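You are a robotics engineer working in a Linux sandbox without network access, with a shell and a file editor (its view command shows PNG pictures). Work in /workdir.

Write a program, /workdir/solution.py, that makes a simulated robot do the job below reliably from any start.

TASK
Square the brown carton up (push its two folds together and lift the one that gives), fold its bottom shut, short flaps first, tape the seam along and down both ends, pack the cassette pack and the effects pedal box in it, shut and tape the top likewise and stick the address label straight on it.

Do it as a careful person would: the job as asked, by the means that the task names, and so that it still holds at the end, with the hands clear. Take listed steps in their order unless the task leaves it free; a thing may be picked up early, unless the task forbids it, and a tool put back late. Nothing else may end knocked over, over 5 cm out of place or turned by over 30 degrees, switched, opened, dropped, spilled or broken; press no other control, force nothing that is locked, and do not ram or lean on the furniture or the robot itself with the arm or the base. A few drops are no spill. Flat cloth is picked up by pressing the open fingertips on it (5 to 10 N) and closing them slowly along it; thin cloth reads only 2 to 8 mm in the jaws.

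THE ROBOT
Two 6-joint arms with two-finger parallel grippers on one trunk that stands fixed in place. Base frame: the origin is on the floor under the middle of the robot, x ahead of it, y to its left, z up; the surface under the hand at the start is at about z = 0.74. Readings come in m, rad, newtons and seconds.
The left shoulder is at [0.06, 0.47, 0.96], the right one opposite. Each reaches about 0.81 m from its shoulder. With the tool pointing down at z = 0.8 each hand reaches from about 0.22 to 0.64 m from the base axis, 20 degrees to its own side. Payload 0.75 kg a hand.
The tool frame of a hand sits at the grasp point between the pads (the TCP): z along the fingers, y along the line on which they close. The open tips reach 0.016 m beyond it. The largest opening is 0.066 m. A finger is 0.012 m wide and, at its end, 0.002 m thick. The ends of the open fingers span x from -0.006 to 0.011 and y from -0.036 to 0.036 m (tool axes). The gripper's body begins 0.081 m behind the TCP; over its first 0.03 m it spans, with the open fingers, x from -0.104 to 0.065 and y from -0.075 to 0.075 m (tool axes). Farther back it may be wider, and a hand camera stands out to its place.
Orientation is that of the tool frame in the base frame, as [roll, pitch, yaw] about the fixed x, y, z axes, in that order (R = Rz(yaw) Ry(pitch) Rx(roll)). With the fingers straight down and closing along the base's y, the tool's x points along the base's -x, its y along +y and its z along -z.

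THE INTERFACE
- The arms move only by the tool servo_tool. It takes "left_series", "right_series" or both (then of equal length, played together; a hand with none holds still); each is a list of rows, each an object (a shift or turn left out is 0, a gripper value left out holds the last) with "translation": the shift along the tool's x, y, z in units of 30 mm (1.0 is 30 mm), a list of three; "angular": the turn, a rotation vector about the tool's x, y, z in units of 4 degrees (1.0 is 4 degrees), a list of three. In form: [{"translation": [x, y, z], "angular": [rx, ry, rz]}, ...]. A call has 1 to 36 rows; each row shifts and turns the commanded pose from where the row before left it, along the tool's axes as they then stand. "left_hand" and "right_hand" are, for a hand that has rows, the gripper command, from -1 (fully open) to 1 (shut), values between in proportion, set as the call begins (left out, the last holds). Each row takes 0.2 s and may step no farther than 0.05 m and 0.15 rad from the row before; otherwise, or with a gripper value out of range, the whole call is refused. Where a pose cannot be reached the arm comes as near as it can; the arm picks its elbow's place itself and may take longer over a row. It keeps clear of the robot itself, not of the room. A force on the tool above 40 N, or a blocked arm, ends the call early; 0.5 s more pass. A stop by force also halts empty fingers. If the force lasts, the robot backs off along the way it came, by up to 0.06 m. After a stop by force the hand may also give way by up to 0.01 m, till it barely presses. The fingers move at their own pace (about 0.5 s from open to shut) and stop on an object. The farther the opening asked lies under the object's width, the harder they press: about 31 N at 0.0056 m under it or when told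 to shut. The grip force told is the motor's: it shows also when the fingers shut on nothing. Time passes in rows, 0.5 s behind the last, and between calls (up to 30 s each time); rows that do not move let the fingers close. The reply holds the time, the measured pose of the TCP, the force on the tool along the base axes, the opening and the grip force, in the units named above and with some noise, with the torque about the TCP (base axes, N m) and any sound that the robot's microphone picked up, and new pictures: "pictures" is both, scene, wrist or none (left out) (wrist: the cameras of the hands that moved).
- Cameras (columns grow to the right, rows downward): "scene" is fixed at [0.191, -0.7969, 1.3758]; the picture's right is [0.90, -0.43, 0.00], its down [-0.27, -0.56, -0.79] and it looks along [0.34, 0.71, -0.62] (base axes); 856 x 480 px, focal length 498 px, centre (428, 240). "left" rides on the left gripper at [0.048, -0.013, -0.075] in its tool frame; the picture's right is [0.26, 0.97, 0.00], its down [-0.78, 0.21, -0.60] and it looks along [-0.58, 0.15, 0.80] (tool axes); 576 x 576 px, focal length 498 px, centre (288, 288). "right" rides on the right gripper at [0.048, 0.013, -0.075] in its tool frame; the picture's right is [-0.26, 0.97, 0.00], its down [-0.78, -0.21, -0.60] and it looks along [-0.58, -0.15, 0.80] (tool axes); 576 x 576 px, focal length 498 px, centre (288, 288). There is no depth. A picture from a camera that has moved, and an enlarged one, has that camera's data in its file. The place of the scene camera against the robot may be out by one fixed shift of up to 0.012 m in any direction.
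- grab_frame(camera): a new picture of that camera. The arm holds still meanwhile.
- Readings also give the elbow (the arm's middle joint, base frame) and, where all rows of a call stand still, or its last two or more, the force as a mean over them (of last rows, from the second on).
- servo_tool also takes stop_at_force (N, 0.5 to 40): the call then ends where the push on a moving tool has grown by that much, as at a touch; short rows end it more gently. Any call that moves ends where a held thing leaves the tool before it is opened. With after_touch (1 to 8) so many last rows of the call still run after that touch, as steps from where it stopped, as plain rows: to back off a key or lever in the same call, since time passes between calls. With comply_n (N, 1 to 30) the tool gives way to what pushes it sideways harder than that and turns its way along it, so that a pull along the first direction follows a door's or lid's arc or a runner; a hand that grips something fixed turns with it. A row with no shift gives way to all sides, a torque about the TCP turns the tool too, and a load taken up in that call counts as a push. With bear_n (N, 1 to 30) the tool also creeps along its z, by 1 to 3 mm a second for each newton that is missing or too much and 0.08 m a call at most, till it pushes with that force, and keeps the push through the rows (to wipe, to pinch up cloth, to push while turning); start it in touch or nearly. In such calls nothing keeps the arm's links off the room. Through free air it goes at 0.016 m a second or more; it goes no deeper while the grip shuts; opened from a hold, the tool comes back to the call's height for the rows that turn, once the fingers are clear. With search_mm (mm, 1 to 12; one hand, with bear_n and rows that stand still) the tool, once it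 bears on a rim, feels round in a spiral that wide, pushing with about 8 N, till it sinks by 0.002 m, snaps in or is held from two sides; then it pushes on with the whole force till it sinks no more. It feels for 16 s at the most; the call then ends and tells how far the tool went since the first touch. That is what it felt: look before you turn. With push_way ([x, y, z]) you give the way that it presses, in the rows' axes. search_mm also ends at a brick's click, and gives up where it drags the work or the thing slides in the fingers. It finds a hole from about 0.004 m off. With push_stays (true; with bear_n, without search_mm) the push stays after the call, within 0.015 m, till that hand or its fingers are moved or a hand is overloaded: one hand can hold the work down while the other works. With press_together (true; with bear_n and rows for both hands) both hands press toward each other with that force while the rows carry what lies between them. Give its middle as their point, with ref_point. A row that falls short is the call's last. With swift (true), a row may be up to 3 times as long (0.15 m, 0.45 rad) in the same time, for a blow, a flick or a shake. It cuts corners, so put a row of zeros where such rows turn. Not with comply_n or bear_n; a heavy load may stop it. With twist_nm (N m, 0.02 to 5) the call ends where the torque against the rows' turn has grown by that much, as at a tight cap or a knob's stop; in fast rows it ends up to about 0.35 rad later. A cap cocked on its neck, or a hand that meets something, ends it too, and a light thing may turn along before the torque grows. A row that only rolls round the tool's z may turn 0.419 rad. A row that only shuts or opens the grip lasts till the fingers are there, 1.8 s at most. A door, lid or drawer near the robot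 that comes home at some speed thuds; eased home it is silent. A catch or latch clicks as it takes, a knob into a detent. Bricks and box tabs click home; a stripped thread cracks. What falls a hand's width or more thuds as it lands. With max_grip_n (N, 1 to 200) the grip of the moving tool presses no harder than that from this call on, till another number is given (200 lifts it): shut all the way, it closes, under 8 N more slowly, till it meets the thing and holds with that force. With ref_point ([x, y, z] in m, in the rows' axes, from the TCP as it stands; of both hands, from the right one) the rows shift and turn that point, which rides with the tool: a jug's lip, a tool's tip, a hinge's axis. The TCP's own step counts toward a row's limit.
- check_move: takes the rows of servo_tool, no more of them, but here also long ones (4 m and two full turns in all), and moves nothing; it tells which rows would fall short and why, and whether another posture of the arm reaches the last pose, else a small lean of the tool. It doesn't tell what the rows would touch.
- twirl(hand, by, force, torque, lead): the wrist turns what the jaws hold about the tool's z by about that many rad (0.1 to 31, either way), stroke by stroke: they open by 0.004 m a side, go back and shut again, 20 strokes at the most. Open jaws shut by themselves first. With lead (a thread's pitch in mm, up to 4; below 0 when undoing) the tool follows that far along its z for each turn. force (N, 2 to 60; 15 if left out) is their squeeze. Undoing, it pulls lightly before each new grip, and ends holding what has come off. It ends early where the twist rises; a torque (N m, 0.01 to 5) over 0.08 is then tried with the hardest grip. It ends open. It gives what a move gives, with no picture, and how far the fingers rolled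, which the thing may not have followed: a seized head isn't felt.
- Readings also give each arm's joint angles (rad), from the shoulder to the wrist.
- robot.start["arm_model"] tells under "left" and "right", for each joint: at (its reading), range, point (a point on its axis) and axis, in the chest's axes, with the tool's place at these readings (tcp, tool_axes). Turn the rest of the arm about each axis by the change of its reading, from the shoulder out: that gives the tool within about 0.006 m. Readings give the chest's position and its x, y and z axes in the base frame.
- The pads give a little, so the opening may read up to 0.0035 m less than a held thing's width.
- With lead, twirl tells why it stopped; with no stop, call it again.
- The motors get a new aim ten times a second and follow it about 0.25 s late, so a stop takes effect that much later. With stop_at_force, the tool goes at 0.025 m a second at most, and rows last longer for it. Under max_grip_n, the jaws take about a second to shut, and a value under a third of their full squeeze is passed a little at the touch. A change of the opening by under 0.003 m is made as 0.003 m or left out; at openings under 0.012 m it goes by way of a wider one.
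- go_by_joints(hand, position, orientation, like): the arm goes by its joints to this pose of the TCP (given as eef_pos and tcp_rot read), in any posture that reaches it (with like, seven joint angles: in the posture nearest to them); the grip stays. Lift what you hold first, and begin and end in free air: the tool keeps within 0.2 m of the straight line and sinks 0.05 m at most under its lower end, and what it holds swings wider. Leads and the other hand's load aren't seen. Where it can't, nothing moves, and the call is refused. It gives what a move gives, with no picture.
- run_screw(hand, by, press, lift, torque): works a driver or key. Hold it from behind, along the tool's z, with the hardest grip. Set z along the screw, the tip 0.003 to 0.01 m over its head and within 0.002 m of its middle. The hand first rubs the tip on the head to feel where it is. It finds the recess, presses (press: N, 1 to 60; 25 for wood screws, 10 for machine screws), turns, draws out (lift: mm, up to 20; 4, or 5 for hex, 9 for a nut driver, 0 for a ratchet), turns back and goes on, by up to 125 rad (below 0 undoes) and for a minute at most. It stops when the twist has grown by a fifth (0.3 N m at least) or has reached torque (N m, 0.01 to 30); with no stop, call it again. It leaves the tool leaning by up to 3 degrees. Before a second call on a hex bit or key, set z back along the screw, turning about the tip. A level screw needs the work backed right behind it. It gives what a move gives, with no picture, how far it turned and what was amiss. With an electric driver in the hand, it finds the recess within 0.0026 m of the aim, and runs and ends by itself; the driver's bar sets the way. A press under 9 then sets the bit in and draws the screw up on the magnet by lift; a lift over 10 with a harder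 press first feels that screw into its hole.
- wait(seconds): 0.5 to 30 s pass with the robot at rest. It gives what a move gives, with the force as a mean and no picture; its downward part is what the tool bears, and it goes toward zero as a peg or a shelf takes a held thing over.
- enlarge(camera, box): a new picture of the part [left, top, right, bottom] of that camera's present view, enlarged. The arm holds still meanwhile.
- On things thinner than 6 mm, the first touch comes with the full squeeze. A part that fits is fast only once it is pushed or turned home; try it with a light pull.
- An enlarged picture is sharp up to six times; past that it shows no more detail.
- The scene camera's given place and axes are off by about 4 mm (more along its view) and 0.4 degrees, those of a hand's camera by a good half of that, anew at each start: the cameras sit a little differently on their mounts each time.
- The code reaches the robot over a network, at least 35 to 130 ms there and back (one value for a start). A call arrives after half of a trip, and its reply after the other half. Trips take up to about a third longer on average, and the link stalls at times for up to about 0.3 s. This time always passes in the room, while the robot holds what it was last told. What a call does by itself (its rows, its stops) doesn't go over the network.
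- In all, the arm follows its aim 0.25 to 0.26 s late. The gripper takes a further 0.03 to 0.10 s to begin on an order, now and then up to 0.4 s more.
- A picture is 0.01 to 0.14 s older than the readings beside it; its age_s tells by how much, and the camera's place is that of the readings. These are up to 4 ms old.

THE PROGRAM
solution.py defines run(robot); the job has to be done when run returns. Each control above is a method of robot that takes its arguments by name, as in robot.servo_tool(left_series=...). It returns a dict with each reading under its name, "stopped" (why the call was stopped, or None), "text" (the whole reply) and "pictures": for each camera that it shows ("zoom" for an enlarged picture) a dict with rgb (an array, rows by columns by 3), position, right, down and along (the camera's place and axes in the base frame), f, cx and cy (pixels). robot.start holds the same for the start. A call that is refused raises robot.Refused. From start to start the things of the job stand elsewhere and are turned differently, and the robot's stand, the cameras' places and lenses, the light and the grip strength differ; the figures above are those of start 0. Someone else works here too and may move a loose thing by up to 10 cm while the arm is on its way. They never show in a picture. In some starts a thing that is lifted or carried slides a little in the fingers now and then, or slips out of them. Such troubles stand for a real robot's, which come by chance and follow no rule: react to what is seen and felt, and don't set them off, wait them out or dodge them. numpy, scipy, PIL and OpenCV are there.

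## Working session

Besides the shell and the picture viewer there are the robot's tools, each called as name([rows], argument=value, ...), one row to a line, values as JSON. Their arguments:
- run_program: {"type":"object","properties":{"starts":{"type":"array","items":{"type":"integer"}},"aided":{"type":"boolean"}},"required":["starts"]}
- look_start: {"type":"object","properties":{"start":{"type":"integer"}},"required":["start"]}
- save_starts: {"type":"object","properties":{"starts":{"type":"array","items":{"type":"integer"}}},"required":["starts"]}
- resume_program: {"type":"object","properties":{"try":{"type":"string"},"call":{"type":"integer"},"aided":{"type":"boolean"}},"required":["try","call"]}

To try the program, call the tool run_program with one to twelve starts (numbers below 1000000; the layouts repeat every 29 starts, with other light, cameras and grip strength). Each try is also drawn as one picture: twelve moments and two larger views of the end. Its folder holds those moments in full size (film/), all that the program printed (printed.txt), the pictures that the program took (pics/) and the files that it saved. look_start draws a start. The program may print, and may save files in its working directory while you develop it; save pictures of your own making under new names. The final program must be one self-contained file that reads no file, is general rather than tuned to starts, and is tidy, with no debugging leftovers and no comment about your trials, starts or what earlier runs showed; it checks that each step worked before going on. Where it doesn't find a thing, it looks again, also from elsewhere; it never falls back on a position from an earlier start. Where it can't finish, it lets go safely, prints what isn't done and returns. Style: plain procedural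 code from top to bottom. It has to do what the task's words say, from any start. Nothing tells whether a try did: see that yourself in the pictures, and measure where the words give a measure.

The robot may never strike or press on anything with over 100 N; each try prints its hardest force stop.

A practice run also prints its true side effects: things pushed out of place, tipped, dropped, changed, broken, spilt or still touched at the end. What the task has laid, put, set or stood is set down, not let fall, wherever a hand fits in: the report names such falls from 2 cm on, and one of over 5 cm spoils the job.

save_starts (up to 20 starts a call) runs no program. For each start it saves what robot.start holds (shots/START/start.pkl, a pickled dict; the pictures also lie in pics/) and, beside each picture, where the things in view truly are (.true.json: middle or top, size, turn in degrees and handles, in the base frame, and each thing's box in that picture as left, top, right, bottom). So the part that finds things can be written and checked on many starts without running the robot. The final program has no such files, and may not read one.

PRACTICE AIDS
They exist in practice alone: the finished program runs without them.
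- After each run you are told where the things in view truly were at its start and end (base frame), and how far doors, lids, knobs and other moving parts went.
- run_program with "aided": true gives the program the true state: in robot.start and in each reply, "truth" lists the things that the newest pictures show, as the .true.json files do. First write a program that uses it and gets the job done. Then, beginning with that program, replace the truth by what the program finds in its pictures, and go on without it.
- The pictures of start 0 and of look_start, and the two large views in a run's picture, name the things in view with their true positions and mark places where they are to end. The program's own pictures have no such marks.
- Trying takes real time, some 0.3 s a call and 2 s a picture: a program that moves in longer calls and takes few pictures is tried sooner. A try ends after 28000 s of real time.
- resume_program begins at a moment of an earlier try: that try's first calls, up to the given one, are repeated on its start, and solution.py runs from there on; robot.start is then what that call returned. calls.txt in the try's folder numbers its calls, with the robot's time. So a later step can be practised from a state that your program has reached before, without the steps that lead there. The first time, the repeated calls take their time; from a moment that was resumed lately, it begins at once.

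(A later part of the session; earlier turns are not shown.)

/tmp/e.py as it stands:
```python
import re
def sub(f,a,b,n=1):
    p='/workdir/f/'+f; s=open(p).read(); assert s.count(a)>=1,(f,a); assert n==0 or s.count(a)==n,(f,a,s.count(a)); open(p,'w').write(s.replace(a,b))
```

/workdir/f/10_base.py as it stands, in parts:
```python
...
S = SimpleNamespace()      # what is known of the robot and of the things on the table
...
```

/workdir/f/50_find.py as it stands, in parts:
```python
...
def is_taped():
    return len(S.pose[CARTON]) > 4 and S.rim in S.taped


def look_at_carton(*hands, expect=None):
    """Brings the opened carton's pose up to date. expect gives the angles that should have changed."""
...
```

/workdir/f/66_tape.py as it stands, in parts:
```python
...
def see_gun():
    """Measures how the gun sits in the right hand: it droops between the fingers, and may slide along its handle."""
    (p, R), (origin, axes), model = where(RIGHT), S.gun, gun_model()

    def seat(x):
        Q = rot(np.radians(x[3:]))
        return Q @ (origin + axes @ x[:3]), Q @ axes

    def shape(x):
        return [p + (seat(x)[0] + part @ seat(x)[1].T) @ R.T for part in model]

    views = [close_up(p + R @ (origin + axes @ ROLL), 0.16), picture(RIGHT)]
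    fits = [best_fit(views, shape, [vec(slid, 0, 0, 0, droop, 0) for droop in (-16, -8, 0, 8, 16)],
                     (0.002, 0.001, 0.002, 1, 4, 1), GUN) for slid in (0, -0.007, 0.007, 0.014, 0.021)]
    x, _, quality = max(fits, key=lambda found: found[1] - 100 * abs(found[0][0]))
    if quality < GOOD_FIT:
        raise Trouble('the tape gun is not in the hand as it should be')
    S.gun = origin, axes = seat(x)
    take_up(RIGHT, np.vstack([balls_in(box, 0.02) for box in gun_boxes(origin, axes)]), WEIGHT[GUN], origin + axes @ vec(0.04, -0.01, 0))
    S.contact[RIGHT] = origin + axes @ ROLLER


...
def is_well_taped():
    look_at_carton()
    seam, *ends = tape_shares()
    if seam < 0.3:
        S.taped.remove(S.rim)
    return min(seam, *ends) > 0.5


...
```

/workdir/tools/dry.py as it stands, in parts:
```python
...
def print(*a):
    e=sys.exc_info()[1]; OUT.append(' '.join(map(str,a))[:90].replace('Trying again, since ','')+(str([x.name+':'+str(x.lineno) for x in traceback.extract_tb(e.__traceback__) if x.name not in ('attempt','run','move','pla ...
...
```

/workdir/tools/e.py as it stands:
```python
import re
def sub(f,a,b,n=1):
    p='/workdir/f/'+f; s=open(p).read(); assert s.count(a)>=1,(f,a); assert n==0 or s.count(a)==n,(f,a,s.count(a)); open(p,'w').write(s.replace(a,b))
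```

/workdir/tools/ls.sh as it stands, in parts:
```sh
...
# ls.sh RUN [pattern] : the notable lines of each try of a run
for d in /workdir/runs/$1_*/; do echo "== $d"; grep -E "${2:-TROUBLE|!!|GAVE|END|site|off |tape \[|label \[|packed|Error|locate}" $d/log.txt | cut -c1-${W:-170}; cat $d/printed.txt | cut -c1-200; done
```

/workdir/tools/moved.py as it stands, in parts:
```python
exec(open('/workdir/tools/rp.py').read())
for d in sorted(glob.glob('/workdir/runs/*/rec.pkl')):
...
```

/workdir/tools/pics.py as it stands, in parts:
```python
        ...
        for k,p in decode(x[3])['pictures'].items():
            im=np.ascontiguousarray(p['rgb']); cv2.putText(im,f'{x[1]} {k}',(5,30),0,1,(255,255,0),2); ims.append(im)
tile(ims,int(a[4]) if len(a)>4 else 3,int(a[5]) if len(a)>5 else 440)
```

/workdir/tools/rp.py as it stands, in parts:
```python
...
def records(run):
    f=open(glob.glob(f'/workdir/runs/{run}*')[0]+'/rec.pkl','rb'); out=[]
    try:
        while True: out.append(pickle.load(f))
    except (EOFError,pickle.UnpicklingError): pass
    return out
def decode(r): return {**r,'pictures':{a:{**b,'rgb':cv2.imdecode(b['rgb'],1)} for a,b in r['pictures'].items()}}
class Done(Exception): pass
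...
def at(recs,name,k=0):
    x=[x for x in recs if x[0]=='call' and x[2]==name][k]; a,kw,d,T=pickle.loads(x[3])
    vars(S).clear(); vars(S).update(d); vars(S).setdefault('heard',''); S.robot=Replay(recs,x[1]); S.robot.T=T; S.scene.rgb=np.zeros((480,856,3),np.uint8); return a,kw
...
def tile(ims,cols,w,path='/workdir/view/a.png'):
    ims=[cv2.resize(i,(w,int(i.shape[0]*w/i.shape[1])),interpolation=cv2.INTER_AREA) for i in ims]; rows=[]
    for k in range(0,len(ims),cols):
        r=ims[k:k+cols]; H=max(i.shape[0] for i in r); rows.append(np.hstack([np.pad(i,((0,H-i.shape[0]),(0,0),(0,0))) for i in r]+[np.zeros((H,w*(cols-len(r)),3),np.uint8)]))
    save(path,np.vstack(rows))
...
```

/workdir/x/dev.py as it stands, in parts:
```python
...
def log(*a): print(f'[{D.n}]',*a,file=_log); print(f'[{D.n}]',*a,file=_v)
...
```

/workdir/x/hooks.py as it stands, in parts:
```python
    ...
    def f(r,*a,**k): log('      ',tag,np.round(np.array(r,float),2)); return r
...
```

```bash
cd /workdir; python3 - <<'E'
exec(open('/workdir/tools/e.py').read())
sub('66_tape.py','found[1] - 100 * abs(found[0][0]))','found[1] - 100 * abs(found[0][0]) - 0.1 * abs(found[0][4]))')
E
cat > /tmp/c.py <<'E'
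exec(open('/workdir/tools/rp.py').read())
import sys,re
_bf=best_fit
def best_fit(*a):
    r=_bf(*a); S.ff.append(r); return r
for run in sys.argv[1:]:
    recs=records(run); L=open(glob.glob(f'/workdir/runs/{run}*')[0]+'/log.txt').read().split('\n')
    ks=[x[1] for x in recs if x[0]=='call' and x[2]=='look_at_carton']
    for k in range(len(ks)):
        a,kw=at(recs,'look_at_carton',k); S.ff=[]
        if not is_taped(): continue
        try: x=look_at_carton(*a,**kw)
        except (Trouble,Done) as e: print(run,ks[k],'FAIL',e,[round(f[2],2) for f in S.ff]); continue
        old=[l for l in L if l.startswith(f'[{S.robot.n}]') and 'carton [' in l]
        print(run,ks[k],a,x[:4],f'q{S.ff[-1][2]:.2f}','|',old and re.sub(r' +',' ',old[0].split('carton')[1].split('z0')[0]).replace(' 90. 90. 90. 90.',''),flush=True)
E
(python3 /tmp/c.py 126_start48 126_start47 126_start50 126_start51 120_start33 120_start35 > /tmp/o1 &  python3 /tmp/c.py 126_start52 126_start53 123_start43 123_start44 123_start46 120_start37> /tmp/o2; wait); cat /tmp/o1 /tmp/o2 | cut -c10-
```

```text
48 384 () [  0.45   -0.176 130.315  -2.741] q0.25 |  [ 0.467 -0.163] [131. -3.] q0.18 err [19. 18.] 1 
48 385 () [  0.451  -0.177 129.997  -1.785] q0.25 |  [ 0.468 -0.163] [131. -3.] q0.17 err [19. 18.] 1 
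48 397 ('left',) [  0.451  -0.175 130.391  -2.564] q0.28 |  [ 0.451 -0.176] [130. -2.] q0.19 err [3. 4.] -0 
48 406 () [  0.451  -0.177 130.332  -1.94 ] q0.25 |  [ 0.451 -0.177] [130. -2.] q0.17 err [2. 4.] -0 
48 410 ('left',) [  0.452  -0.176 130.106  -1.881] q0.29 |  [ 0.452 -0.176] [130. -2.] q0.19 err [3. 5.] 0 
48 417 () [  0.451  -0.178 129.843  -1.898] q0.26 |  [ 0.451 -0.177] [130. -2.] q0.19 err [1. 4.] 0 
48 490 () [  0.451  -0.177 130.089  -1.959] q0.26 |  [ 0.468 -0.164] [130. -2.] q0.17 err [19. 18.] 0 
48 507 () [  0.451  -0.177 129.883  -1.901] q0.25 |  [ 0.467 -0.164] [130. -2.] q0.17 err [19. 18.] 0 
48 508 () [  0.451  -0.177 129.88   -1.85 ] q0.26 |  [ 0.468 -0.163] [130. -2.] q0.17 err [19. 18.] 0 
48 520 ('left',) [  0.452  -0.177 130.158  -2.018] q0.28 |  [ 0.452 -0.176] [130. -2.] q0.19 err [4. 5.] 0 
48 529 () [  0.451  -0.177 130.11   -1.977] q0.25 |  [ 0.451 -0.178] [130. -2.] q0.18 err [3. 3.] -0 
48 533 ('left',) [  0.452  -0.177 129.932  -1.703] q0.29 |  [ 0.452 -0.177] [130. -2.] q0.19 err [3. 5.] 0 
48 539 () [  0.451  -0.177 130.191  -1.766] q0.26 |  [ 0.45 -0.177] [130. -2.] q0.17 err [1. 5.] -0 
48 560 () [  0.452  -0.178 129.601  -1.698] q0.25 |  [ 0.468 -0.165] [130. -2.] q0.17 err [18. 17.] 0 
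48 564 ('left',) [  0.452  -0.177 130.238  -1.989] q0.28 |  [ 0.452 -0.177] [130. -2.] q0.18 err [2. 4.] 0 
48 571 () [  0.451  -0.178 130.022  -1.627] q0.25 |  [ 0.451 -0.178] [130. -2.] q0.17 err [2. 4.] -0 
48 575 ('left',) [  0.452  -0.177 130.009  -1.623] q0.28 |  [ 0.452 -0.177] [130. -2.] q0.19 err [3. 4.] 0 
48 582 () [  0.45   -0.177 130.125  -2.101] q0.27 |  [ 0.451 -0.177] [130. -2.] q0.17 err [2. 5.] -0 
47 396 () [  0.452  -0.173 130.431  -1.652] q0.29 |  [ 0.452 -0.173] [130. -2.] q0.22 err [-4. -1.] -1 
47 403 () [  0.452  -0.173 130.498  -1.524] q0.30 |  [ 0.452 -0.174] [130. -2.] q0.21 err [-4. -1.] -1 
47 413 () [  0.451  -0.173 130.439  -1.251] q0.30 |  [ 0.452 -0.173] [131. -1.] q0.22 err [-4. -1.] -0 
47 713 () [  0.449  -0.174 132.679   0.968] q0.28 |  [ 0.449 -0.174] [133. 1.] q0.20 err [-3. -0.] -0 
47 734 () [  0.449  -0.174 133.033   0.735] q0.28 |  [ 0.449 -0.174] [133. 1.] q0.20 err [-4. -0.] -0 
47 766 () [  0.448  -0.173 132.603   0.896] q0.29 |  [ 0.448 -0.173] [133. 1.] q0.23 err [-3. 0.] -0 
50 397 () [  0.45   -0.172 130.717  -1.787] q0.27 |  [ 0.451 -0.172] [131. -1.] q0.20 err [11. 7.] 1 
50 407 () [  0.45   -0.172 130.398   0.216] q0.27 |  [ 0.45 -0.172] [131. -2.] q0.20 err [10. 8.] 1 
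50 415 () [  0.449  -0.172 130.651  -2.141] q0.27 |  [ 0.45 -0.172] [131. -2.] q0.19 err [10. 8.] 1 
50 721 () [  0.449  -0.171 131.814   1.909] q0.25 |  [ 0.448 -0.17 ] [132. 2.] q0.18 err [12. 6.] 1 
50 745 () [  0.449  -0.171 131.867   1.834] q0.26 |  [ 0.448 -0.17 ] [132. 2.] q0.18 err [11. 7.] 1 
50 778 () [  0.449  -0.171 131.725   2.014] q0.25 |  [ 0.449 -0.171] [132. 2.] q0.17 err [12. 7.] 1 
51 386 () [  0.447  -0.172 130.802  -3.204] q0.24 |  [ 0.447 -0.172] [130. -3.] q0.18 err [2. 7.] 0 
51 396 () [  0.447  -0.171 130.717  -3.072] q0.23 |  [ 0.446 -0.172] [131. -3.] q0.16 err [2. 7.] 1 
51 404 () [  0.447  -0.171 130.766  -3.351] q0.23 |  [ 0.447 -0.172] [130. -3.] q0.17 err [2. 7.] 0 
51 710 () [  0.449  -0.172 132.806   0.371] q0.26 |  [ 0.448 -0.171] [132. 1.] q0.19 err [4. 5.] 0 
51 734 () [  0.449  -0.172 132.784   0.353] q0.21 |  [ 0.449 -0.171] [133. 0.] q0.16 err [4. 5.] 1 
51 765 () [  0.449  -0.173 132.81    0.12 ] q0.24 |  [ 0.465 -0.158] [132. 1.] q0.16 err [20. 20.] 0 
33 388 () [  0.445  -0.157 128.803  -0.387] q0.27 |  [ 0.446 -0.157] [129. -0.] q0.20 err [-4. -6.] -1 
33 398 () [  0.445  -0.157 128.79   -0.459] q0.28 |  [ 0.445 -0.157] [129. -0.] q0.20 err [-4. -5.] -1 
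33 407 () [  0.446  -0.157 128.658  -0.203] q0.25 |  [ 0.446 -0.156] [129. -0.] q0.18 err [-3. -5.] -1 
33 742 () [  0.448  -0.149 128.4     0.466] q0.23 |  [ 0.447 -0.15 ] [128. 1.] q0.17 err [-5. -4.] -1 
33 766 () [  0.447  -0.149 128.475   0.803] q0.24 |  [ 0.447 -0.149] [129. 1.] q0.17 err [-5. -4.] -0 
33 796 () [  0.446  -0.148 128.005   0.802] q0.23 |  [ 0.449 -0.146] [130. 0.] q0.19 err [-1. -3.] 1 
35 402 () [  0.446  -0.156 130.896  -2.785] q0.30 |  [ 0.445 -0.157] [130. -3.] q0.22 err [4. 7.] 0 
35 412 () [  0.445  -0.157 130.905  -2.802] q0.29 |  [ 0.445 -0.156] [130. -2.] q0.21 err [3. 8.] 0 
35 421 () [  0.446  -0.156 130.909  -1.861] q0.26 |  [ 0.445 -0.156] [131. -2.] q0.19 err [4. 8.] 1 
35 720 () [  0.449  -0.151 125.98    1.052] q0.24 |  [ 0.448 -0.151] [126. 1.] q0.18 err [6. 5.] 1 
35 743 () [  0.448  -0.151 126.243   1.012] q0.23 |  [ 0.448 -0.151] [126. 1.] q0.17 err [6. 5.] 1 
35 775 () [  0.447  -0.149 126.139   1.313] q0.23 |  [ 0.464 -0.137] [126. 1.] q0.18 err [23. 16.] 1 
52 406 () [  0.438  -0.167 127.903  -1.432] q0.25 |  [ 0.439 -0.167] [128. -2.] q0.19 err [ 1. -3.] -0 
52 416 () [  0.438  -0.166 127.546  -1.421] q0.25 |  [ 0.438 -0.167] [128. -1.] q0.20 err [ 1. -3.] -0 
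52 425 () [  0.438  -0.167 127.698  -1.318] q0.26 |  [ 0.438 -0.166] [128. -1.] q0.20 err [ 1. -3.] -0 
52 771 () [  0.446  -0.17  132.636   0.472] q0.26 |  [ 0.446 -0.171] [133. 1.] q0.19 err [ 1. -4.] 1 
52 795 () [  0.446  -0.17  132.773   0.512] q0.27 |  [ 0.446 -0.17 ] [133. 1.] q0.19 err [ 1. -3.] 1 
52 827 () [  0.445  -0.169 132.755   0.558] q0.26 |  [ 0.445 -0.169] [133. 1.] q0.21 err [ 2. -3.] 1 
53 467 () [  0.447  -0.173 128.112  -1.201] q0.32 |  [ 0.447 -0.173] [128. -1.] q0.25 err [0. 5.] 0 
53 474 () [  0.447  -0.173 127.999  -0.951] q0.31 |  [ 0.447 -0.173] [128. -1.] q0.25 err [1. 4.] -0 
53 483 () [  0.447  -0.172 128.505  -0.923] q0.29 |  [ 0.447 -0.172] [128. -1.] q0.18 err [0. 5.] 0 
53 807 () [  0.446  -0.168 130.728   1.353] q0.30 |  [ 0.446 -0.168] [130. 1.] q0.23 err [-1. 4.] -1 
53 819 () [  0.447  -0.168 130.774   1.255] q0.30 |  [ 0.447 -0.168] [131. 1.] q0.24 err [-1. 4.] -0 
53 820 () [  0.446  -0.169 130.503   1.512] q0.31 |  [ 0.446 -0.169] [131. 1.] q0.24 err [-1. 4.] -0 
53 829 ('left',) [  0.446  -0.168 130.949   1.184] q0.31 |  [ 0.447 -0.168] [131. 1.] q0.23 err [-0. 4.] -0 
53 836 () [  0.446  -0.169 130.54    1.462] q0.30 |  [ 0.446 -0.169] [131. 1.] q0.23 err [-1. 3.] -0 
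53 917 () [  0.447  -0.169 130.406   1.203] q0.30 |  [ 0.446 -0.168] [131. 1.] q0.23 err [-1. 4.] -0 
53 929 () [  0.447  -0.168 130.444   1.325] q0.30 |  [ 0.446 -0.169] [131. 1.] q0.23 err [-1. 3.] -0 
53 930 () [  0.447  -0.168 130.475   1.376] q0.30 |  [ 0.446 -0.169] [130. 1.] q0.23 err [-1. 4.] -1 
53 939 ('left',) [  0.447  -0.168 130.928   1.081] q0.31 |  [ 0.447 -0.168] [131. 1.] q0.23 err [-0. 4.] -0 
53 945 () [  0.446  -0.169 130.573   1.043] q0.30 |  [ 0.446 -0.169] [131. 1.] q0.24 err [-1. 3.] -0 
53 1025 () [  0.447  -0.169 130.54    1.288] q0.30 |  [ 0.447 -0.169] [131. 1.] q0.23 err [-0. 4.] -0 
53 1045 () [  0.447  -0.17  130.53    1.44 ] q0.29 |  [ 0.447 -0.169] [130. 2.] q0.22 err [-1. 4.] -1 
53 1076 () [  0.446  -0.168 130.455   1.486] q0.29 |  [ 0.446 -0.168] [131. 1.] q0.23 err [-0. 3.] -0 
43 436 () [  0.453  -0.165 129.172  -1.27 ] q0.26 |  [ 0.452 -0.165] [129. -1.] q0.21 err [3. 9.] 0 
43 443 () [  0.452  -0.164 129.211  -1.348] q0.27 |  [ 0.452 -0.164] [129. -1.] q0.22 err [3. 9.] 0 
43 452 () [  0.453  -0.164 129.616  -0.811] q0.25 |  [ 0.453 -0.163] [130. -1.] q0.16 err [ 3. 11.] 1 
43 766 () [  0.449  -0.164 130.246   1.206] q0.29 |  [ 0.448 -0.164] [130. 1.] q0.23 err [3. 8.] -0 
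43 786 () [  0.448  -0.164 130.084   1.354] q0.30 |  [ 0.448 -0.164] [130. 1.] q0.23 err [3. 8.] 0 
43 820 () [  0.448  -0.162 130.13    0.964] q0.30 |  [ 0.448 -0.161] [130. 1.] q0.27 err [4. 9.] -0 
44 377 () [  0.439  -0.178 129.084  -2.506] q0.27 |  [ 0.439 -0.178] [129. -3.] q0.18 err [-3. 1.] 0 
44 387 () [  0.439  -0.178 128.792  -2.173] q0.28 |  [ 0.439 -0.178] [129. -3.] q0.19 err [-3. 1.] 0 
44 395 () [  0.439  -0.178 129.052  -2.649] q0.29 |  [ 0.439 -0.178] [129. -3.] q0.19 err [-4. 1.] 0 
44 721 () [  0.446  -0.172 132.887   2.088] q0.28 |  [ 0.446 -0.172] [133. 2.] q0.18 err [-3. 1.] -0 
44 745 () [  0.446  -0.172 132.92    2.149] q0.29 |  [ 0.446 -0.172] [133. 2.] q0.18 err [-3. 1.] -0 
44 775 () [  0.445  -0.17  132.621   2.22 ] q0.28 |  [ 0.446 -0.17 ] [133. 2.] q0.19 err [-3. 1.] -0 
46 454 () [  0.442  -0.178 129.69   -2.206] q0.24 |  [ 0.441 -0.178] [130. -2.] q0.19 err [-2. -2.] -0 
46 464 () [  0.441  -0.178 130.063  -2.146] q0.24 |  [ 0.442 -0.178] [130. -2.] q0.18 err [-2. -2.] 0 
46 472 () [  0.441  -0.178 130.226  -2.527] q0.23 |  [ 0.442 -0.178] [130. -2.] q0.18 err [-1. -2.] -0 
46 754 () [  0.441  -0.177 133.622   0.836] q0.25 |  [ 0.441 -0.177] [134. 1.] q0.19 err [-1. -3.] -0 
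46 779 () [  0.442  -0.176 133.918   0.551] q0.25 |  [ 0.442 -0.176] [134. 1.] q0.19 err [-0. -2.] 0 
46 810 () [  0.441  -0.177 133.897   0.478] q0.25 |  [ 0.442 -0.176] [134. 0.] q0.20 err [-0. -2.] 0 
37 393 () [  0.445  -0.145 128.583  -3.04 ] q0.28 |  [ 0.445 -0.145] [129. -3.] q0.20 err [-4. 5.] 1 
37 403 () [  0.445  -0.145 128.525  -2.827] q0.27 |  [ 0.445 -0.145] [128. -3.] q0.20 err [-4. 4.] 0 
37 411 () [  0.444  -0.145 128.712  -2.992] q0.25 |  [ 0.445 -0.145] [128. -3.] q0.19 err [-4. 4.] 0 
37 700 () [  0.45   -0.154 126.307   0.48 ] q0.24 |  [ 0.449 -0.155] [126. 1.] q0.18 err [-3. 2.] 0 
37 723 () [  0.449  -0.154 126.219   0.517] q0.25 |  [ 0.449 -0.154] [126. 1.] q0.18 err [-2. 2.] 0 
37 754 () [  0.449  -0.153 126.074   1.009] q0.23 |  [ 0.449 -0.153] [127. 0.] q0.18 err [-3. 1.] 1 
```

```bash
cd /workdir; python3 - <<'E'
exec(open('/workdir/tools/rp.py').read())
ims=[]
for x in records('126_start53'):
    n=x[1]
    if x[0]=='reply' and x[3]['pictures'] and any(a<=n<=b for a,b in ((469,474),(809,814),(919,924),(1027,1032))):
        for k,p in decode(x[3])['pictures'].items():
            im=np.ascontiguousarray(p['rgb']); cv2.putText(im,f'{x[1]} {k}',(5,30),0,1,(255,255,0),2); ims.append(im)
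tile(ims,3,580)
E
grep -n "feel\|snap" runs/126_start53/verbose.txt | cut -c1-150 | tail -32
```

```text
743:[871]   !! servo_tool  heard: snap, rip
744:[871]     feel 439 r [ 0.516 -0.239  1.048] lag [-3.2  1.4 -2.5] F [ 0.  0. -7.] [ 4.  1. 11.] w 21.8
745:[872]     feel 446 r [ 0.515 -0.239  1.048] lag [-1.5  2.1 -0.1] F [ 0.  0. -7.] [ 1. -1.  2.] w 21.8
746:[872]       feel right [0.  0.  2.5] lag [-1.5  2.1 -0.1]
755:[881]    > feel right 0.025
756:[882]     feel 439 r [0.284 0.031 0.965] lag [-4.8  4.4 -6.8] F [ 4. -4.  0.] [-2. 12. -5.] w 22.6
758:[883]     feel 439 r [0.286 0.027 0.966] lag [-2.8  1.6 -6.5] F [ 4. -4.  0.] [-3. 13. -5.] w 23.2
759:[884]     feel 439 r [0.285 0.026 0.966] lag [-0.8 -0.6 -6.2] F [ 4. -4.  0.] [-4. 14. -5.] w 23.2
760:[885]     feel 446 r [0.285 0.026 0.966] lag [-0.7 -0.5 -6.3] F [ 4. -4.  0.] [-4. 13. -4.] w 23.2
761:[885]       feel right [ 6.3 -7.3  0. ] lag [-0.7 -0.5 -6.3]
762:[886]   !! servo_tool  heard: rip, snap, rip
764:[887]   !! servo_tool  heard: rip, snap
843:[973]    > feel right 0.025
845:[974]     feel 439 r [ 0.617 -0.356  0.922] lag [ 2.4 -2.9 -4.4] F [-4.  4.  0.] [13. -5. -5.] w 22.4
846:[975]     feel 439 r [ 0.616 -0.353  0.923] lag [ 0.6 -2.8 -4. ] F [-4.  4.  0.] [13. -5. -5.] w 22.6
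847:[976]     feel 439 r [ 0.614 -0.352  0.923] lag [ 1.2 -2.4 -4.3] F [-4.  4.  0.] [13. -4. -6.] w 22.8
849:[977]     feel 439 r [ 0.613 -0.351  0.923] lag [ 0.6 -1.  -4.8] F [-4.  4.  0.] [13. -5. -6.] w 23.0
850:[978]     feel 446 r [ 0.612 -0.349  0.923] lag [ 0.3 -2.1 -4.9] F [-4.  4.  0.] [13. -4. -6.] w 23.2
851:[978]       feel right [-6.5  7.5  0. ] lag [ 0.3 -2.1 -4.9]
852:[979]   !! servo_tool  heard: rip, snap, rip, rip
854:[980]    > feel right 0.025
855:[981]     feel 439 r [ 0.513 -0.231  1.048] lag [-4.1 -1.  -4.2] F [ 0.  0. -7.] [ 4.  1. 11.] w 21.8
856:[982]     feel 446 r [ 0.511 -0.231  1.048] lag [ 0.  1. -0.] F [ 0.  0. -7.] [ 0.  0. -2.] w 21.8
857:[982]       feel right [0.  0.  4.2] lag [ 0.  1. -0.]
866:[992]    > feel right 0.025
867:[993]     feel 439 r [0.286 0.033 0.965] lag [-2.3  3.3 -5. ] F [ 4. -4.  0.] [-2. 12. -5.] w 22.6
868:[994]     feel 439 r [0.286 0.03  0.965] lag [-0.6  3.7 -6.2] F [ 4. -4.  0.] [-3. 12. -4.] w 23.0
870:[995]     feel 439 r [0.287 0.029 0.966] lag [ 0.3  2.1 -5.8] F [ 4. -4.  0.] [-3. 12. -5.] w 23.2
871:[996]     feel 446 r [0.287 0.028 0.965] lag [ 1.1  0.9 -5. ] F [ 4. -4.  0.] [-4. 14. -4.] w 23.2
872:[996]       feel right [ 5.6 -6.5  0. ] lag [ 1.1  0.9 -5. ]
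873:[997]   !! servo_tool  heard: rip, rip, snap, rip
875:[998]   !! servo_tool  heard: snap
```

View /workdir/view/a.png

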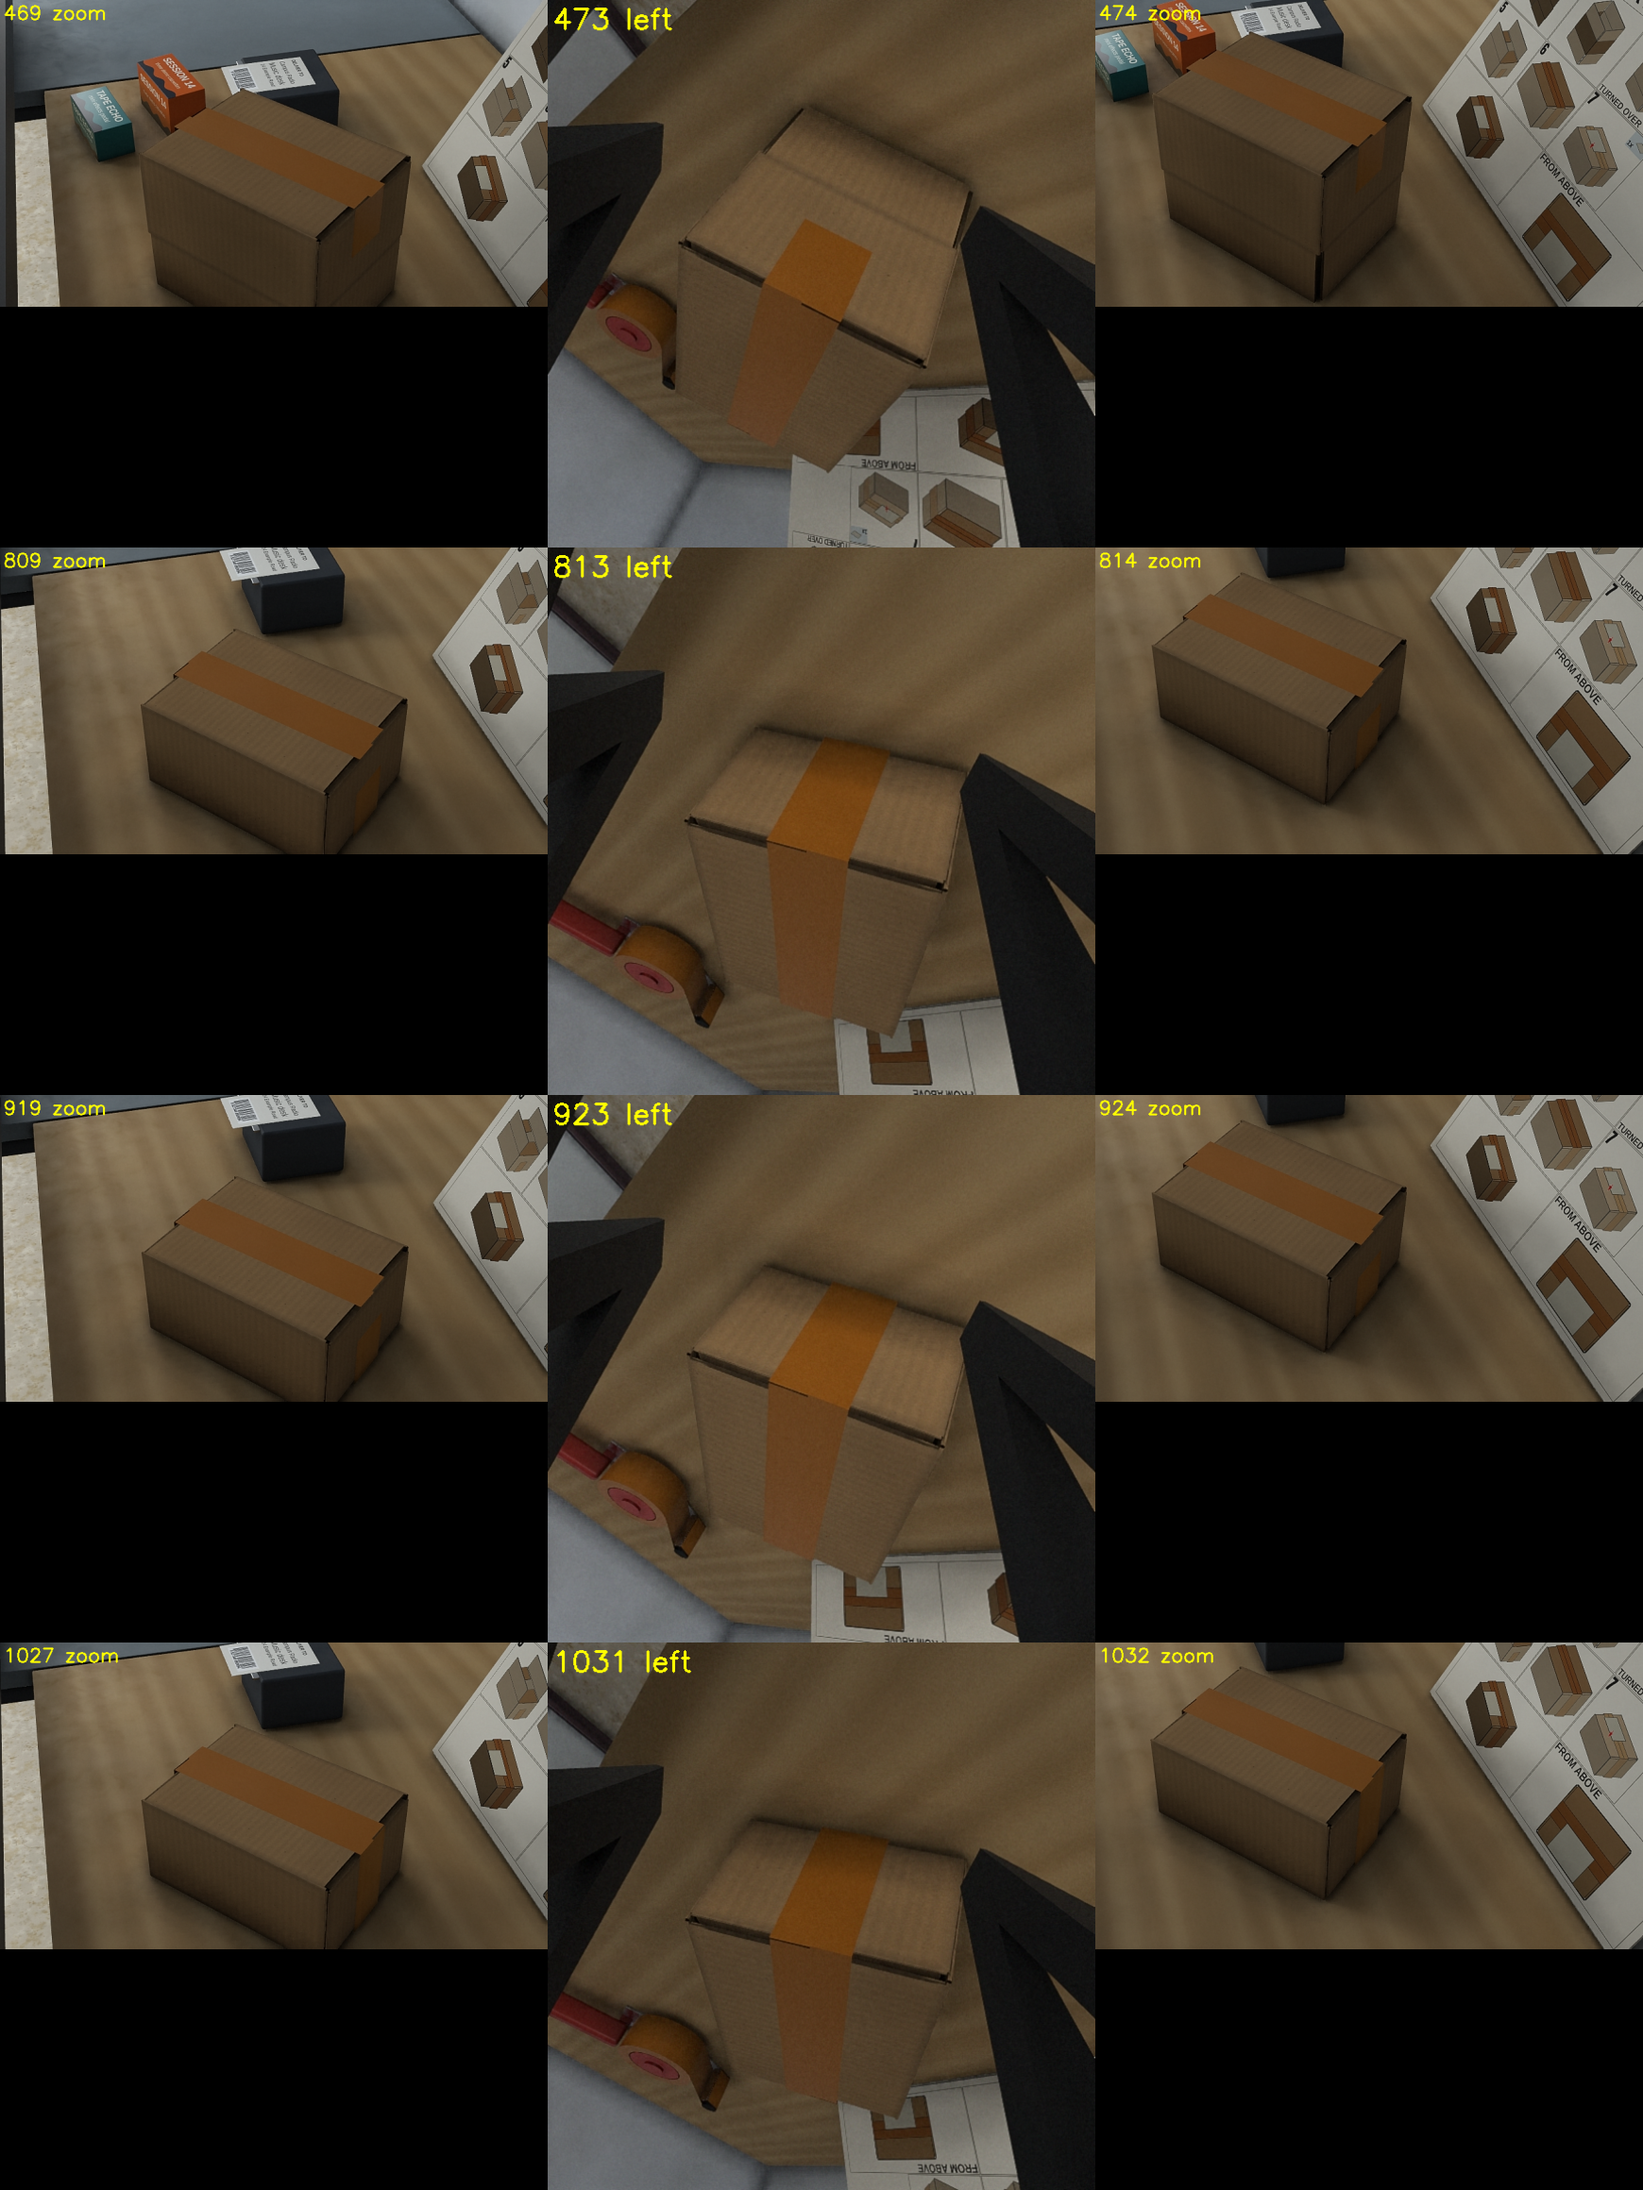

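```bash
cd /workdir; awk -F'[][]' '($2>=745 && $2<=765) || ($2>=858 && $2<=873) || ($2>=970 && $2<=983)' runs/126_start53/verbose.txt | cut -c1-150; echo;  awk -F'[][]' '($2>=661 && $2<=675)' runs/126_start47/verbose.txt | cut -c1-150; for r in runs/12[036]_*; do echo $r; grep "heard" $r/verbose.txt | grep "snap\|rip" | sed 's/!! servo_tool  heard://; s/  */ /g' | tr '\n' ' ' | cut -c1-600; echo; done
```

```text
[746]       gun psi 50.5 [124.  36. 140.] q0.44 err [2. 2. 1.]
[748]    > see_gun
[750]       gun psi 50.8 [122.  32. 141.] q0.40 err [2. 4. 0.]
[751]     roll 2332 r [ 0.625 -0.369  0.926] lag [ 0.6 -1.4  1.1] F [0. 0. 0.] [-9.  0. -4.] w 21.8
[752]     settle 466 r [ 0.625 -0.369  0.926] lag [ 0.2 -1.8  0.7] F [0. 0. 0.] [-9.  1. -4.] w 21.8
[753]     settle 473 r [ 0.624 -0.37   0.926] lag [ 1.4 -0.2  1.4] F [0. 0. 0.] [11. -1. -5.] w 21.8
[754]     settle 473 r [ 0.625 -0.371  0.926] lag [0.8 1.  1.1] F [0. 0. 0.] [ 7. -1. -5.] w 21.8
[755]     settle 473 r [ 0.625 -0.372  0.927] lag [0.2 1.1 0. ] F [0. 0. 0.] [ 6. -1. -6.] w 21.8
[755]    > see_gun
[757]       gun psi 50.1 [124.  33. 138.] q0.42 err [1. 2. 1.]
[757]   > run_tape
[758]     run_tape 2361 l [ 0.407 -0.114  0.861] lag [-3.3 -4.7  0.5] F [  0.   0. -18.] [ 0. -0. 19.] w 50.0
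[759]     roll 2332 r [ 0.622 -0.366  0.923] lag [-0.9  1.6 -1.9] F [0. 0. 0.] [11. -2. -6.] w 21.8
[759]    > feel right 0.025
[760]   !! servo_tool  heard: rip
[760]     feel 439 r [ 0.617 -0.358  0.925] lag [-0.3 -2.6 -5.3] F [-4.  4.  0.] [10. -3. -5.] w 22.0
[761]     feel 446 r [ 0.616 -0.357  0.924] lag [ 0.1 -2.4 -5.3] F [-4.  4.  0.] [13. -4. -5.] w 22.2
[761]       feel right [-1.2  1.4  0. ] lag [ 0.1 -2.4 -5.3]
[763]     roll 2332 r [ 0.515 -0.239  1.056] lag [-1.5 -0.  -2.7] F [0. 0. 0.] [ 7.  3. -3.] w 21.8
[763]    > feel right 0.025
[764]   !! servo_tool  heard: snap, rip
[764]     feel 439 r [ 0.515 -0.239  1.047] lag [-2.1  1.2 -2.7] F [ 0.  0. -7.] [2. 0. 7.] w 21.8
[765]     feel 446 r [ 0.515 -0.239  1.047] lag [-0.8  1.8 -0. ] F [ 0.  0. -7.] [-1. -1.  0.] w 21.8
[765]       feel right [0.  0.  2.7] lag [-0.8  1.8 -0. ]
[858]     roll 2332 r [ 0.625 -0.369  0.927] lag [ 1.6 -1.5  1.5] F [0. 0. 0.] [-10.   1.  -4.] w 21.8
[859]     settle 466 r [ 0.626 -0.368  0.927] lag [ 1.7 -1.7  1.1] F [0. 0. 0.] [-10.   2.  -4.] w 21.8
[860]     settle 473 r [ 0.627 -0.37   0.929] lag [-1.3 -1.  -1. ] F [0. 0. 0.] [-1.  1. -7.] w 21.8
[861]     settle 473 r [ 0.626 -0.371  0.93 ] lag [-1.2  1.1 -0.1] F [0. 0. 0.] [ 9. -0. -5.] w 21.8
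[862]     settle 473 r [ 0.626 -0.371  0.93 ] lag [-1.2  1.3 -0.1] F [0. 0. 0.] [-3. -0. -3.] w 21.8
[862]    > see_gun
[864]       gun psi 51.0 [122.  34. 141.] q0.41 err [1. 3. 2.]
[864]   > run_tape
[865]     run_tape 2361 l [ 0.403 -0.117  0.861] lag [ 0.5 -1.8  0.3] F [  0.   0. -18.] [-1.  0. 18.] w 49.6
[866]     roll 2332 r [ 0.623 -0.365  0.921] lag [-1.2  0.4  1.1] F [0. 0. 0.] [10. -2. -6.] w 21.8
[866]    > feel right 0.025
[867]   !! servo_tool  heard: rip
[867]     feel 439 r [ 0.617 -0.359  0.924] lag [ 0.8 -1.6 -4.4] F [-4.  4.  0.] [13. -4. -6.] w 22.0
[868]     feel 446 r [ 0.616 -0.358  0.924] lag [ 0.5 -1.2 -4.6] F [-4.  4.  0.] [13. -4. -5.] w 22.0
[868]       feel right [-1.1  1.3  0. ] lag [ 0.5 -1.2 -4.6]
[870]     roll 2332 r [ 0.517 -0.24   1.054] lag [-3.4  1.   0. ] F [0. 0. 0.] [ 7.  3. -2.] w 21.8
[870]    > feel right 0.025
[871]   !! servo_tool  heard: snap, rip
[871]     feel 439 r [ 0.516 -0.239  1.048] lag [-3.2  1.4 -2.5] F [ 0.  0. -7.] [ 4.  1. 11.] w 21.8
[872]     feel 446 r [ 0.515 -0.239  1.048] lag [-1.5  2.1 -0.1] F [ 0.  0. -7.] [ 1. -1.  2.] w 21.8
[872]       feel right [0.  0.  2.5] lag [-1.5  2.1 -0.1]
[873]   !! servo_tool  heard: rip, rip, rip
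[873]     roll 2332 r [ 0.423 -0.134  1.045] lag [0.7 0.5 0.3] F [-1.  1. -7.] [-2. -4.  1.] w 21.8
[971]       gun psi 49.7 [126.  34. 136.] q0.42 err [1. 2. 2.]
[971]   > run_tape
[972]     run_tape 2361 l [ 0.403 -0.114  0.861] lag [ 0.7 -3.9  0.5] F [  0.   0. -18.] [-3.  3. 21.] w 49.6
[973]     roll 2332 r [ 0.624 -0.362  0.919] lag [-0.4 -0.7  1.3] F [0. 0. 0.] [11. -1. -5.] w 21.8
[973]    > feel right 0.025
[974]   !! servo_tool  heard: rip
[974]     feel 439 r [ 0.617 -0.356  0.922] lag [ 2.4 -2.9 -4.4] F [-4.  4.  0.] [13. -5. -5.] w 22.4
[975]     feel 439 r [ 0.616 -0.353  0.923] lag [ 0.6 -2.8 -4. ] F [-4.  4.  0.] [13. -5. -5.] w 22.6
[976]     feel 439 r [ 0.614 -0.352  0.923] lag [ 1.2 -2.4 -4.3] F [-4.  4.  0.] [13. -4. -6.] w 22.8
[977]   !! servo_tool  heard: rip
[977]     feel 439 r [ 0.613 -0.351  0.923] lag [ 0.6 -1.  -4.8] F [-4.  4.  0.] [13. -5. -6.] w 23.0
[978]     feel 446 r [ 0.612 -0.349  0.923] lag [ 0.3 -2.1 -4.9] F [-4.  4.  0.] [13. -4. -6.] w 23.2
[978]       feel right [-6.5  7.5  0. ] lag [ 0.3 -2.1 -4.9]
[979]   !! servo_tool  heard: rip, snap, rip, rip
[980]     roll 2332 r [ 0.514 -0.232  1.053] lag [-2.3 -0.3 -0.9] F [0. 0. 0.] [ 8.  4. -2.] w 21.8
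[980]    > feel right 0.025
[981]     feel 439 r [ 0.513 -0.231  1.048] lag [-4.1 -1.  -4.2] F [ 0.  0. -7.] [ 4.  1. 11.] w 21.8
[982]     feel 446 r [ 0.511 -0.231  1.048] lag [ 0.  1. -0.] F [ 0.  0. -7.] [ 0.  0. -2.] w 21.8
[982]       feel right [0.  0.  4.2] lag [ 0.  1. -0.]
[983]   !! servo_tool  heard: rip, rip, rip, rip
[983]     roll 2332 r [ 0.419 -0.125  1.046] lag [ 2.  -1.4  0.4] F [-1.  1. -7.] [-2. -5.  1.] w 21.8

[661]     settle 466 r [ 0.633 -0.37   0.926] lag [ 0.5 -0.2 -0.6] F [0. 0. 0.] [-9.  2. -4.] w 21.8
[661]    > see_gun
[663]       gun psi 48.2 [126.  35. 135.] q0.37 err [-4. -3. -0.]
[663]   > run_tape
[664]     run_tape 2361 l [ 0.4   -0.121  0.859] lag [-0.1 -3.2  2.3] F [  0.   0. -18.] [-0.  0. 20.] w 49.9
[665]     roll 2332 r [ 0.629 -0.364  0.918] lag [-0.  -2.   1.1] F [0. 0. 0.] [10. -1. -6.] w 21.8
[665]    > feel right 0.025
[666]   !! servo_tool  heard: rip
[666]     feel 439 r [ 0.622 -0.359  0.92 ] lag [ 2.1 -1.8 -1.9] F [-4.  4.  0.] [14. -4. -5.] w 22.0
[667]     feel 439 r [ 0.621 -0.359  0.921] lag [ 1.3 -0.  -2.9] F [-4.  4.  0.] [14. -4. -6.] w 22.0
[668]     feel 446 r [ 0.621 -0.359  0.921] lag [ 0.8  0.5 -3. ] F [-4.  4.  0.] [15. -5. -6.] w 22.0
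[668]       feel right [-2.5  2.7  0. ] lag [ 0.8  0.5 -3. ]
[669]   !! servo_tool  heard: snap, rip, rip
[670]     roll 2332 r [ 0.518 -0.242  1.049] lag [-0.5 -0.4  2.7] F [0. 0. 0.] [ 8.  4. -2.] w 21.8
[670]    > feel right 0.025
[671]   !! servo_tool  heard: rip
[671]     feel 439 r [ 0.518 -0.241  1.044] lag [-2.8 -1.1 -0.5] F [ 0.  0. -7.] [ 4.  2. 11.] w 21.8
[672]     feel 446 r [ 0.517 -0.241  1.044] lag [-2.7 -1.  -0. ] F [ 0.  0. -7.] [ 1. -1.  6.] w 21.8
[672]       feel right [0.  0.  0.5] lag [-2.7 -1.  -0. ]
[673]   !! servo_tool  heard: rip, rip, rip
[673]     roll 2332 r [ 0.422 -0.139  1.042] lag [ 0.5 -0.7  0.1] F [-1.  1. -7.] [-2. -5.  2.] w 21.8
[674]     run_tape 2370 l [ 0.364 -0.081  0.889] lag [-0.9  0.6  2.6] F [0. 0. 0.] [ 3. -8. -1.] w 49.9
[675]     approach 539 l [ 0.363 -0.081  0.89 ] lag [1.  0.7 1.6] F [0. 0. 0.] [ 2. -5. -3.] w 0.0
runs/120_start33
[347] rip, rip [349] rip [351] rip, rip, rip [358] rip, rip, rip, rip, rip [360] rip [362] rip [363] snap [694] rip [697] snap, rip, rip [699] rip [701] rip, rip, rip [709] rip, rip, rip, rip, rip [711] rip [713] rip, rip, snap, rip [714] snap 

runs/120_start35
[360] rip, rip [362] rip [364] rip, rip, rip [371] rip, rip, rip, rip, rip [373] rip [375] rip [376] snap [672] rip [674] snap, rip, rip [676] rip [678] rip, rip, rip [687] rip, rip, rip, rip, rip [689] rip [691] rip, rip, snap, rip [692] snap, rip, snap, rip, snap 

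runs/120_start37
[351] rip, rip [353] rip [355] rip, rip, rip [358] !! go_by_joints heard: rip [362] rip, rip, rip, rip [364] rip [366] rip [367] snap [653] rip [656] snap, rip, rip [658] rip [660] rip, rip, rip [668] rip, rip, rip, rip, rip [670] rip [673] rip, snap, rip [674] snap 

runs/120_start39
[388] rip, rip [390] rip [392] rip, rip, rip [394] rip [399] rip, rip, rip, rip [401] rip [403] rip [404] rip [405] snap [695] rip [697] snap, rip, rip [699] rip [701] rip, rip, rip [709] rip, rip, rip, rip, rip [712] rip [714] rip, rip, snap, rip [715] snap 

runs/120_start40
[395] rip [397] rip [399] rip, rip, rip, rip [400] rip [406] rip, rip, rip, rip [418] !! go_by_joints stopped (right hand): the force on the tool passed its limit at 40 N ( heard: snap 

runs/120_start41
[371] rip, rip [373] rip [376] rip, rip, rip [385] rip, rip, rip, rip, rip [387] rip [389] rip, rip [390] snap [680] rip [682] snap, rip, rip [684] rip [687] rip, rip, rip [695] rip, rip, rip, rip, rip [697] rip [699] rip, rip, snap, rip [700] snap 

runs/123_start40
[359] rip [361] rip [363] rip, rip, rip, rip [370] rip, rip, rip, rip [374] rip [377] rip [391] !! go_by_joints heard: snap 

runs/123_start43
[395] rip, rip [397] rip [399] rip, rip, rip [406] rip, rip, rip, rip, rip [408] rip [410] rip, rip [411] snap [721] rip [723] snap, rip [725] rip [727] rip, rip, rip [735] rip, rip, rip, rip, rip [737] rip [739] rip, rip, snap, rip [740] snap 

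runs/123_start44
[332] rip, rip [334] rip [336] rip, rip, rip [343] rip, rip, rip, rip, rip [345] rip [350] rip [351] snap [675] rip [678] snap, rip, rip [680] rip [682] rip, rip, rip [689] rip [690] rip, rip, rip, rip [694] rip, snap, rip [695] snap 

runs/123_start46
[413] rip, rip [415] rip [417] rip, rip, rip [424] rip, rip, rip, rip, rip [426] rip [428] rip, rip [429] snap [709] rip [712] snap, rip, rip [714] rip [716] rip, rip, rip [724] rip, rip, rip, rip [726] rip [728] rip, rip, snap, rip [729] snap 

runs/126_start47
[356] rip, rip [358] rip [360] rip, rip, rip [367] rip, rip, rip, rip, rip [369] rip [371] rip, rip [372] snap [666] rip [669] snap, rip, rip [671] rip [673] rip, rip, rip [680] rip, rip, rip, rip, rip [682] rip [684] rip, rip, snap, rip [685] snap 

runs/126_start48
[332] rip, rip [334] rip [336] rip, rip, rip [343] rip, rip, rip, rip, rip [345] rip [347] rip, rip [348] snap [446] rip, rip [448] rip [450] rip, rip, rip [457] rip, rip, rip, rip, rip [459] rip [461] rip [462] snap 

runs/126_start50
[350] rip [352] rip [354] rip [356] rip, rip, rip [359] !! go_by_joints heard: rip [363] rip, rip, rip, rip [365] rip [369] rip, rip [370] snap [673] rip [675] rip [677] rip [679] rip, rip, rip [687] rip, rip, rip, rip, rip [689] rip [692] rip, rip, snap, rip [693] snap 

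runs/126_start51
[344] rip, rip [346] rip [348] rip, rip, rip [355] rip, rip, rip, rip, rip [357] rip [360] rip, rip [361] snap [659] rip [662] snap, rip, rip [664] rip [666] rip, rip, rip [674] rip, rip, rip, rip, rip [676] rip [679] rip, rip, snap, rip [680] snap 

runs/126_start52
[364] rip, rip [366] rip [368] rip, rip, rip [375] rip, rip, rip, rip, rip [377] rip [379] rip, rip [380] snap [724] rip [727] snap, rip, rip [729] rip [731] rip, rip, rip [742] rip, rip, rip, rip, rip [744] rip [746] rip, rip, snap, rip [747] snap 

runs/126_start53
[420] rip, rip [422] rip [424] rip, rip, rip, rip [431] rip, rip, rip, rip [436] rip [438] rip [439] snap [760] rip [764] snap, rip [766] rip, rip, rip [774] rip, rip, rip, rip, rip [777] rip [780] rip, snap, rip, rip [781] snap [867] rip [871] snap, rip [873] rip, rip, rip [880] rip, rip, rip, rip, rip [883] rip [886] rip, snap, rip [887] rip, snap [974] rip [977] rip [979] rip, snap, rip, rip [983] rip, rip, rip, rip [991] rip, rip, rip, rip [995] rip [997] rip, rip, snap, rip [998] snap 
```

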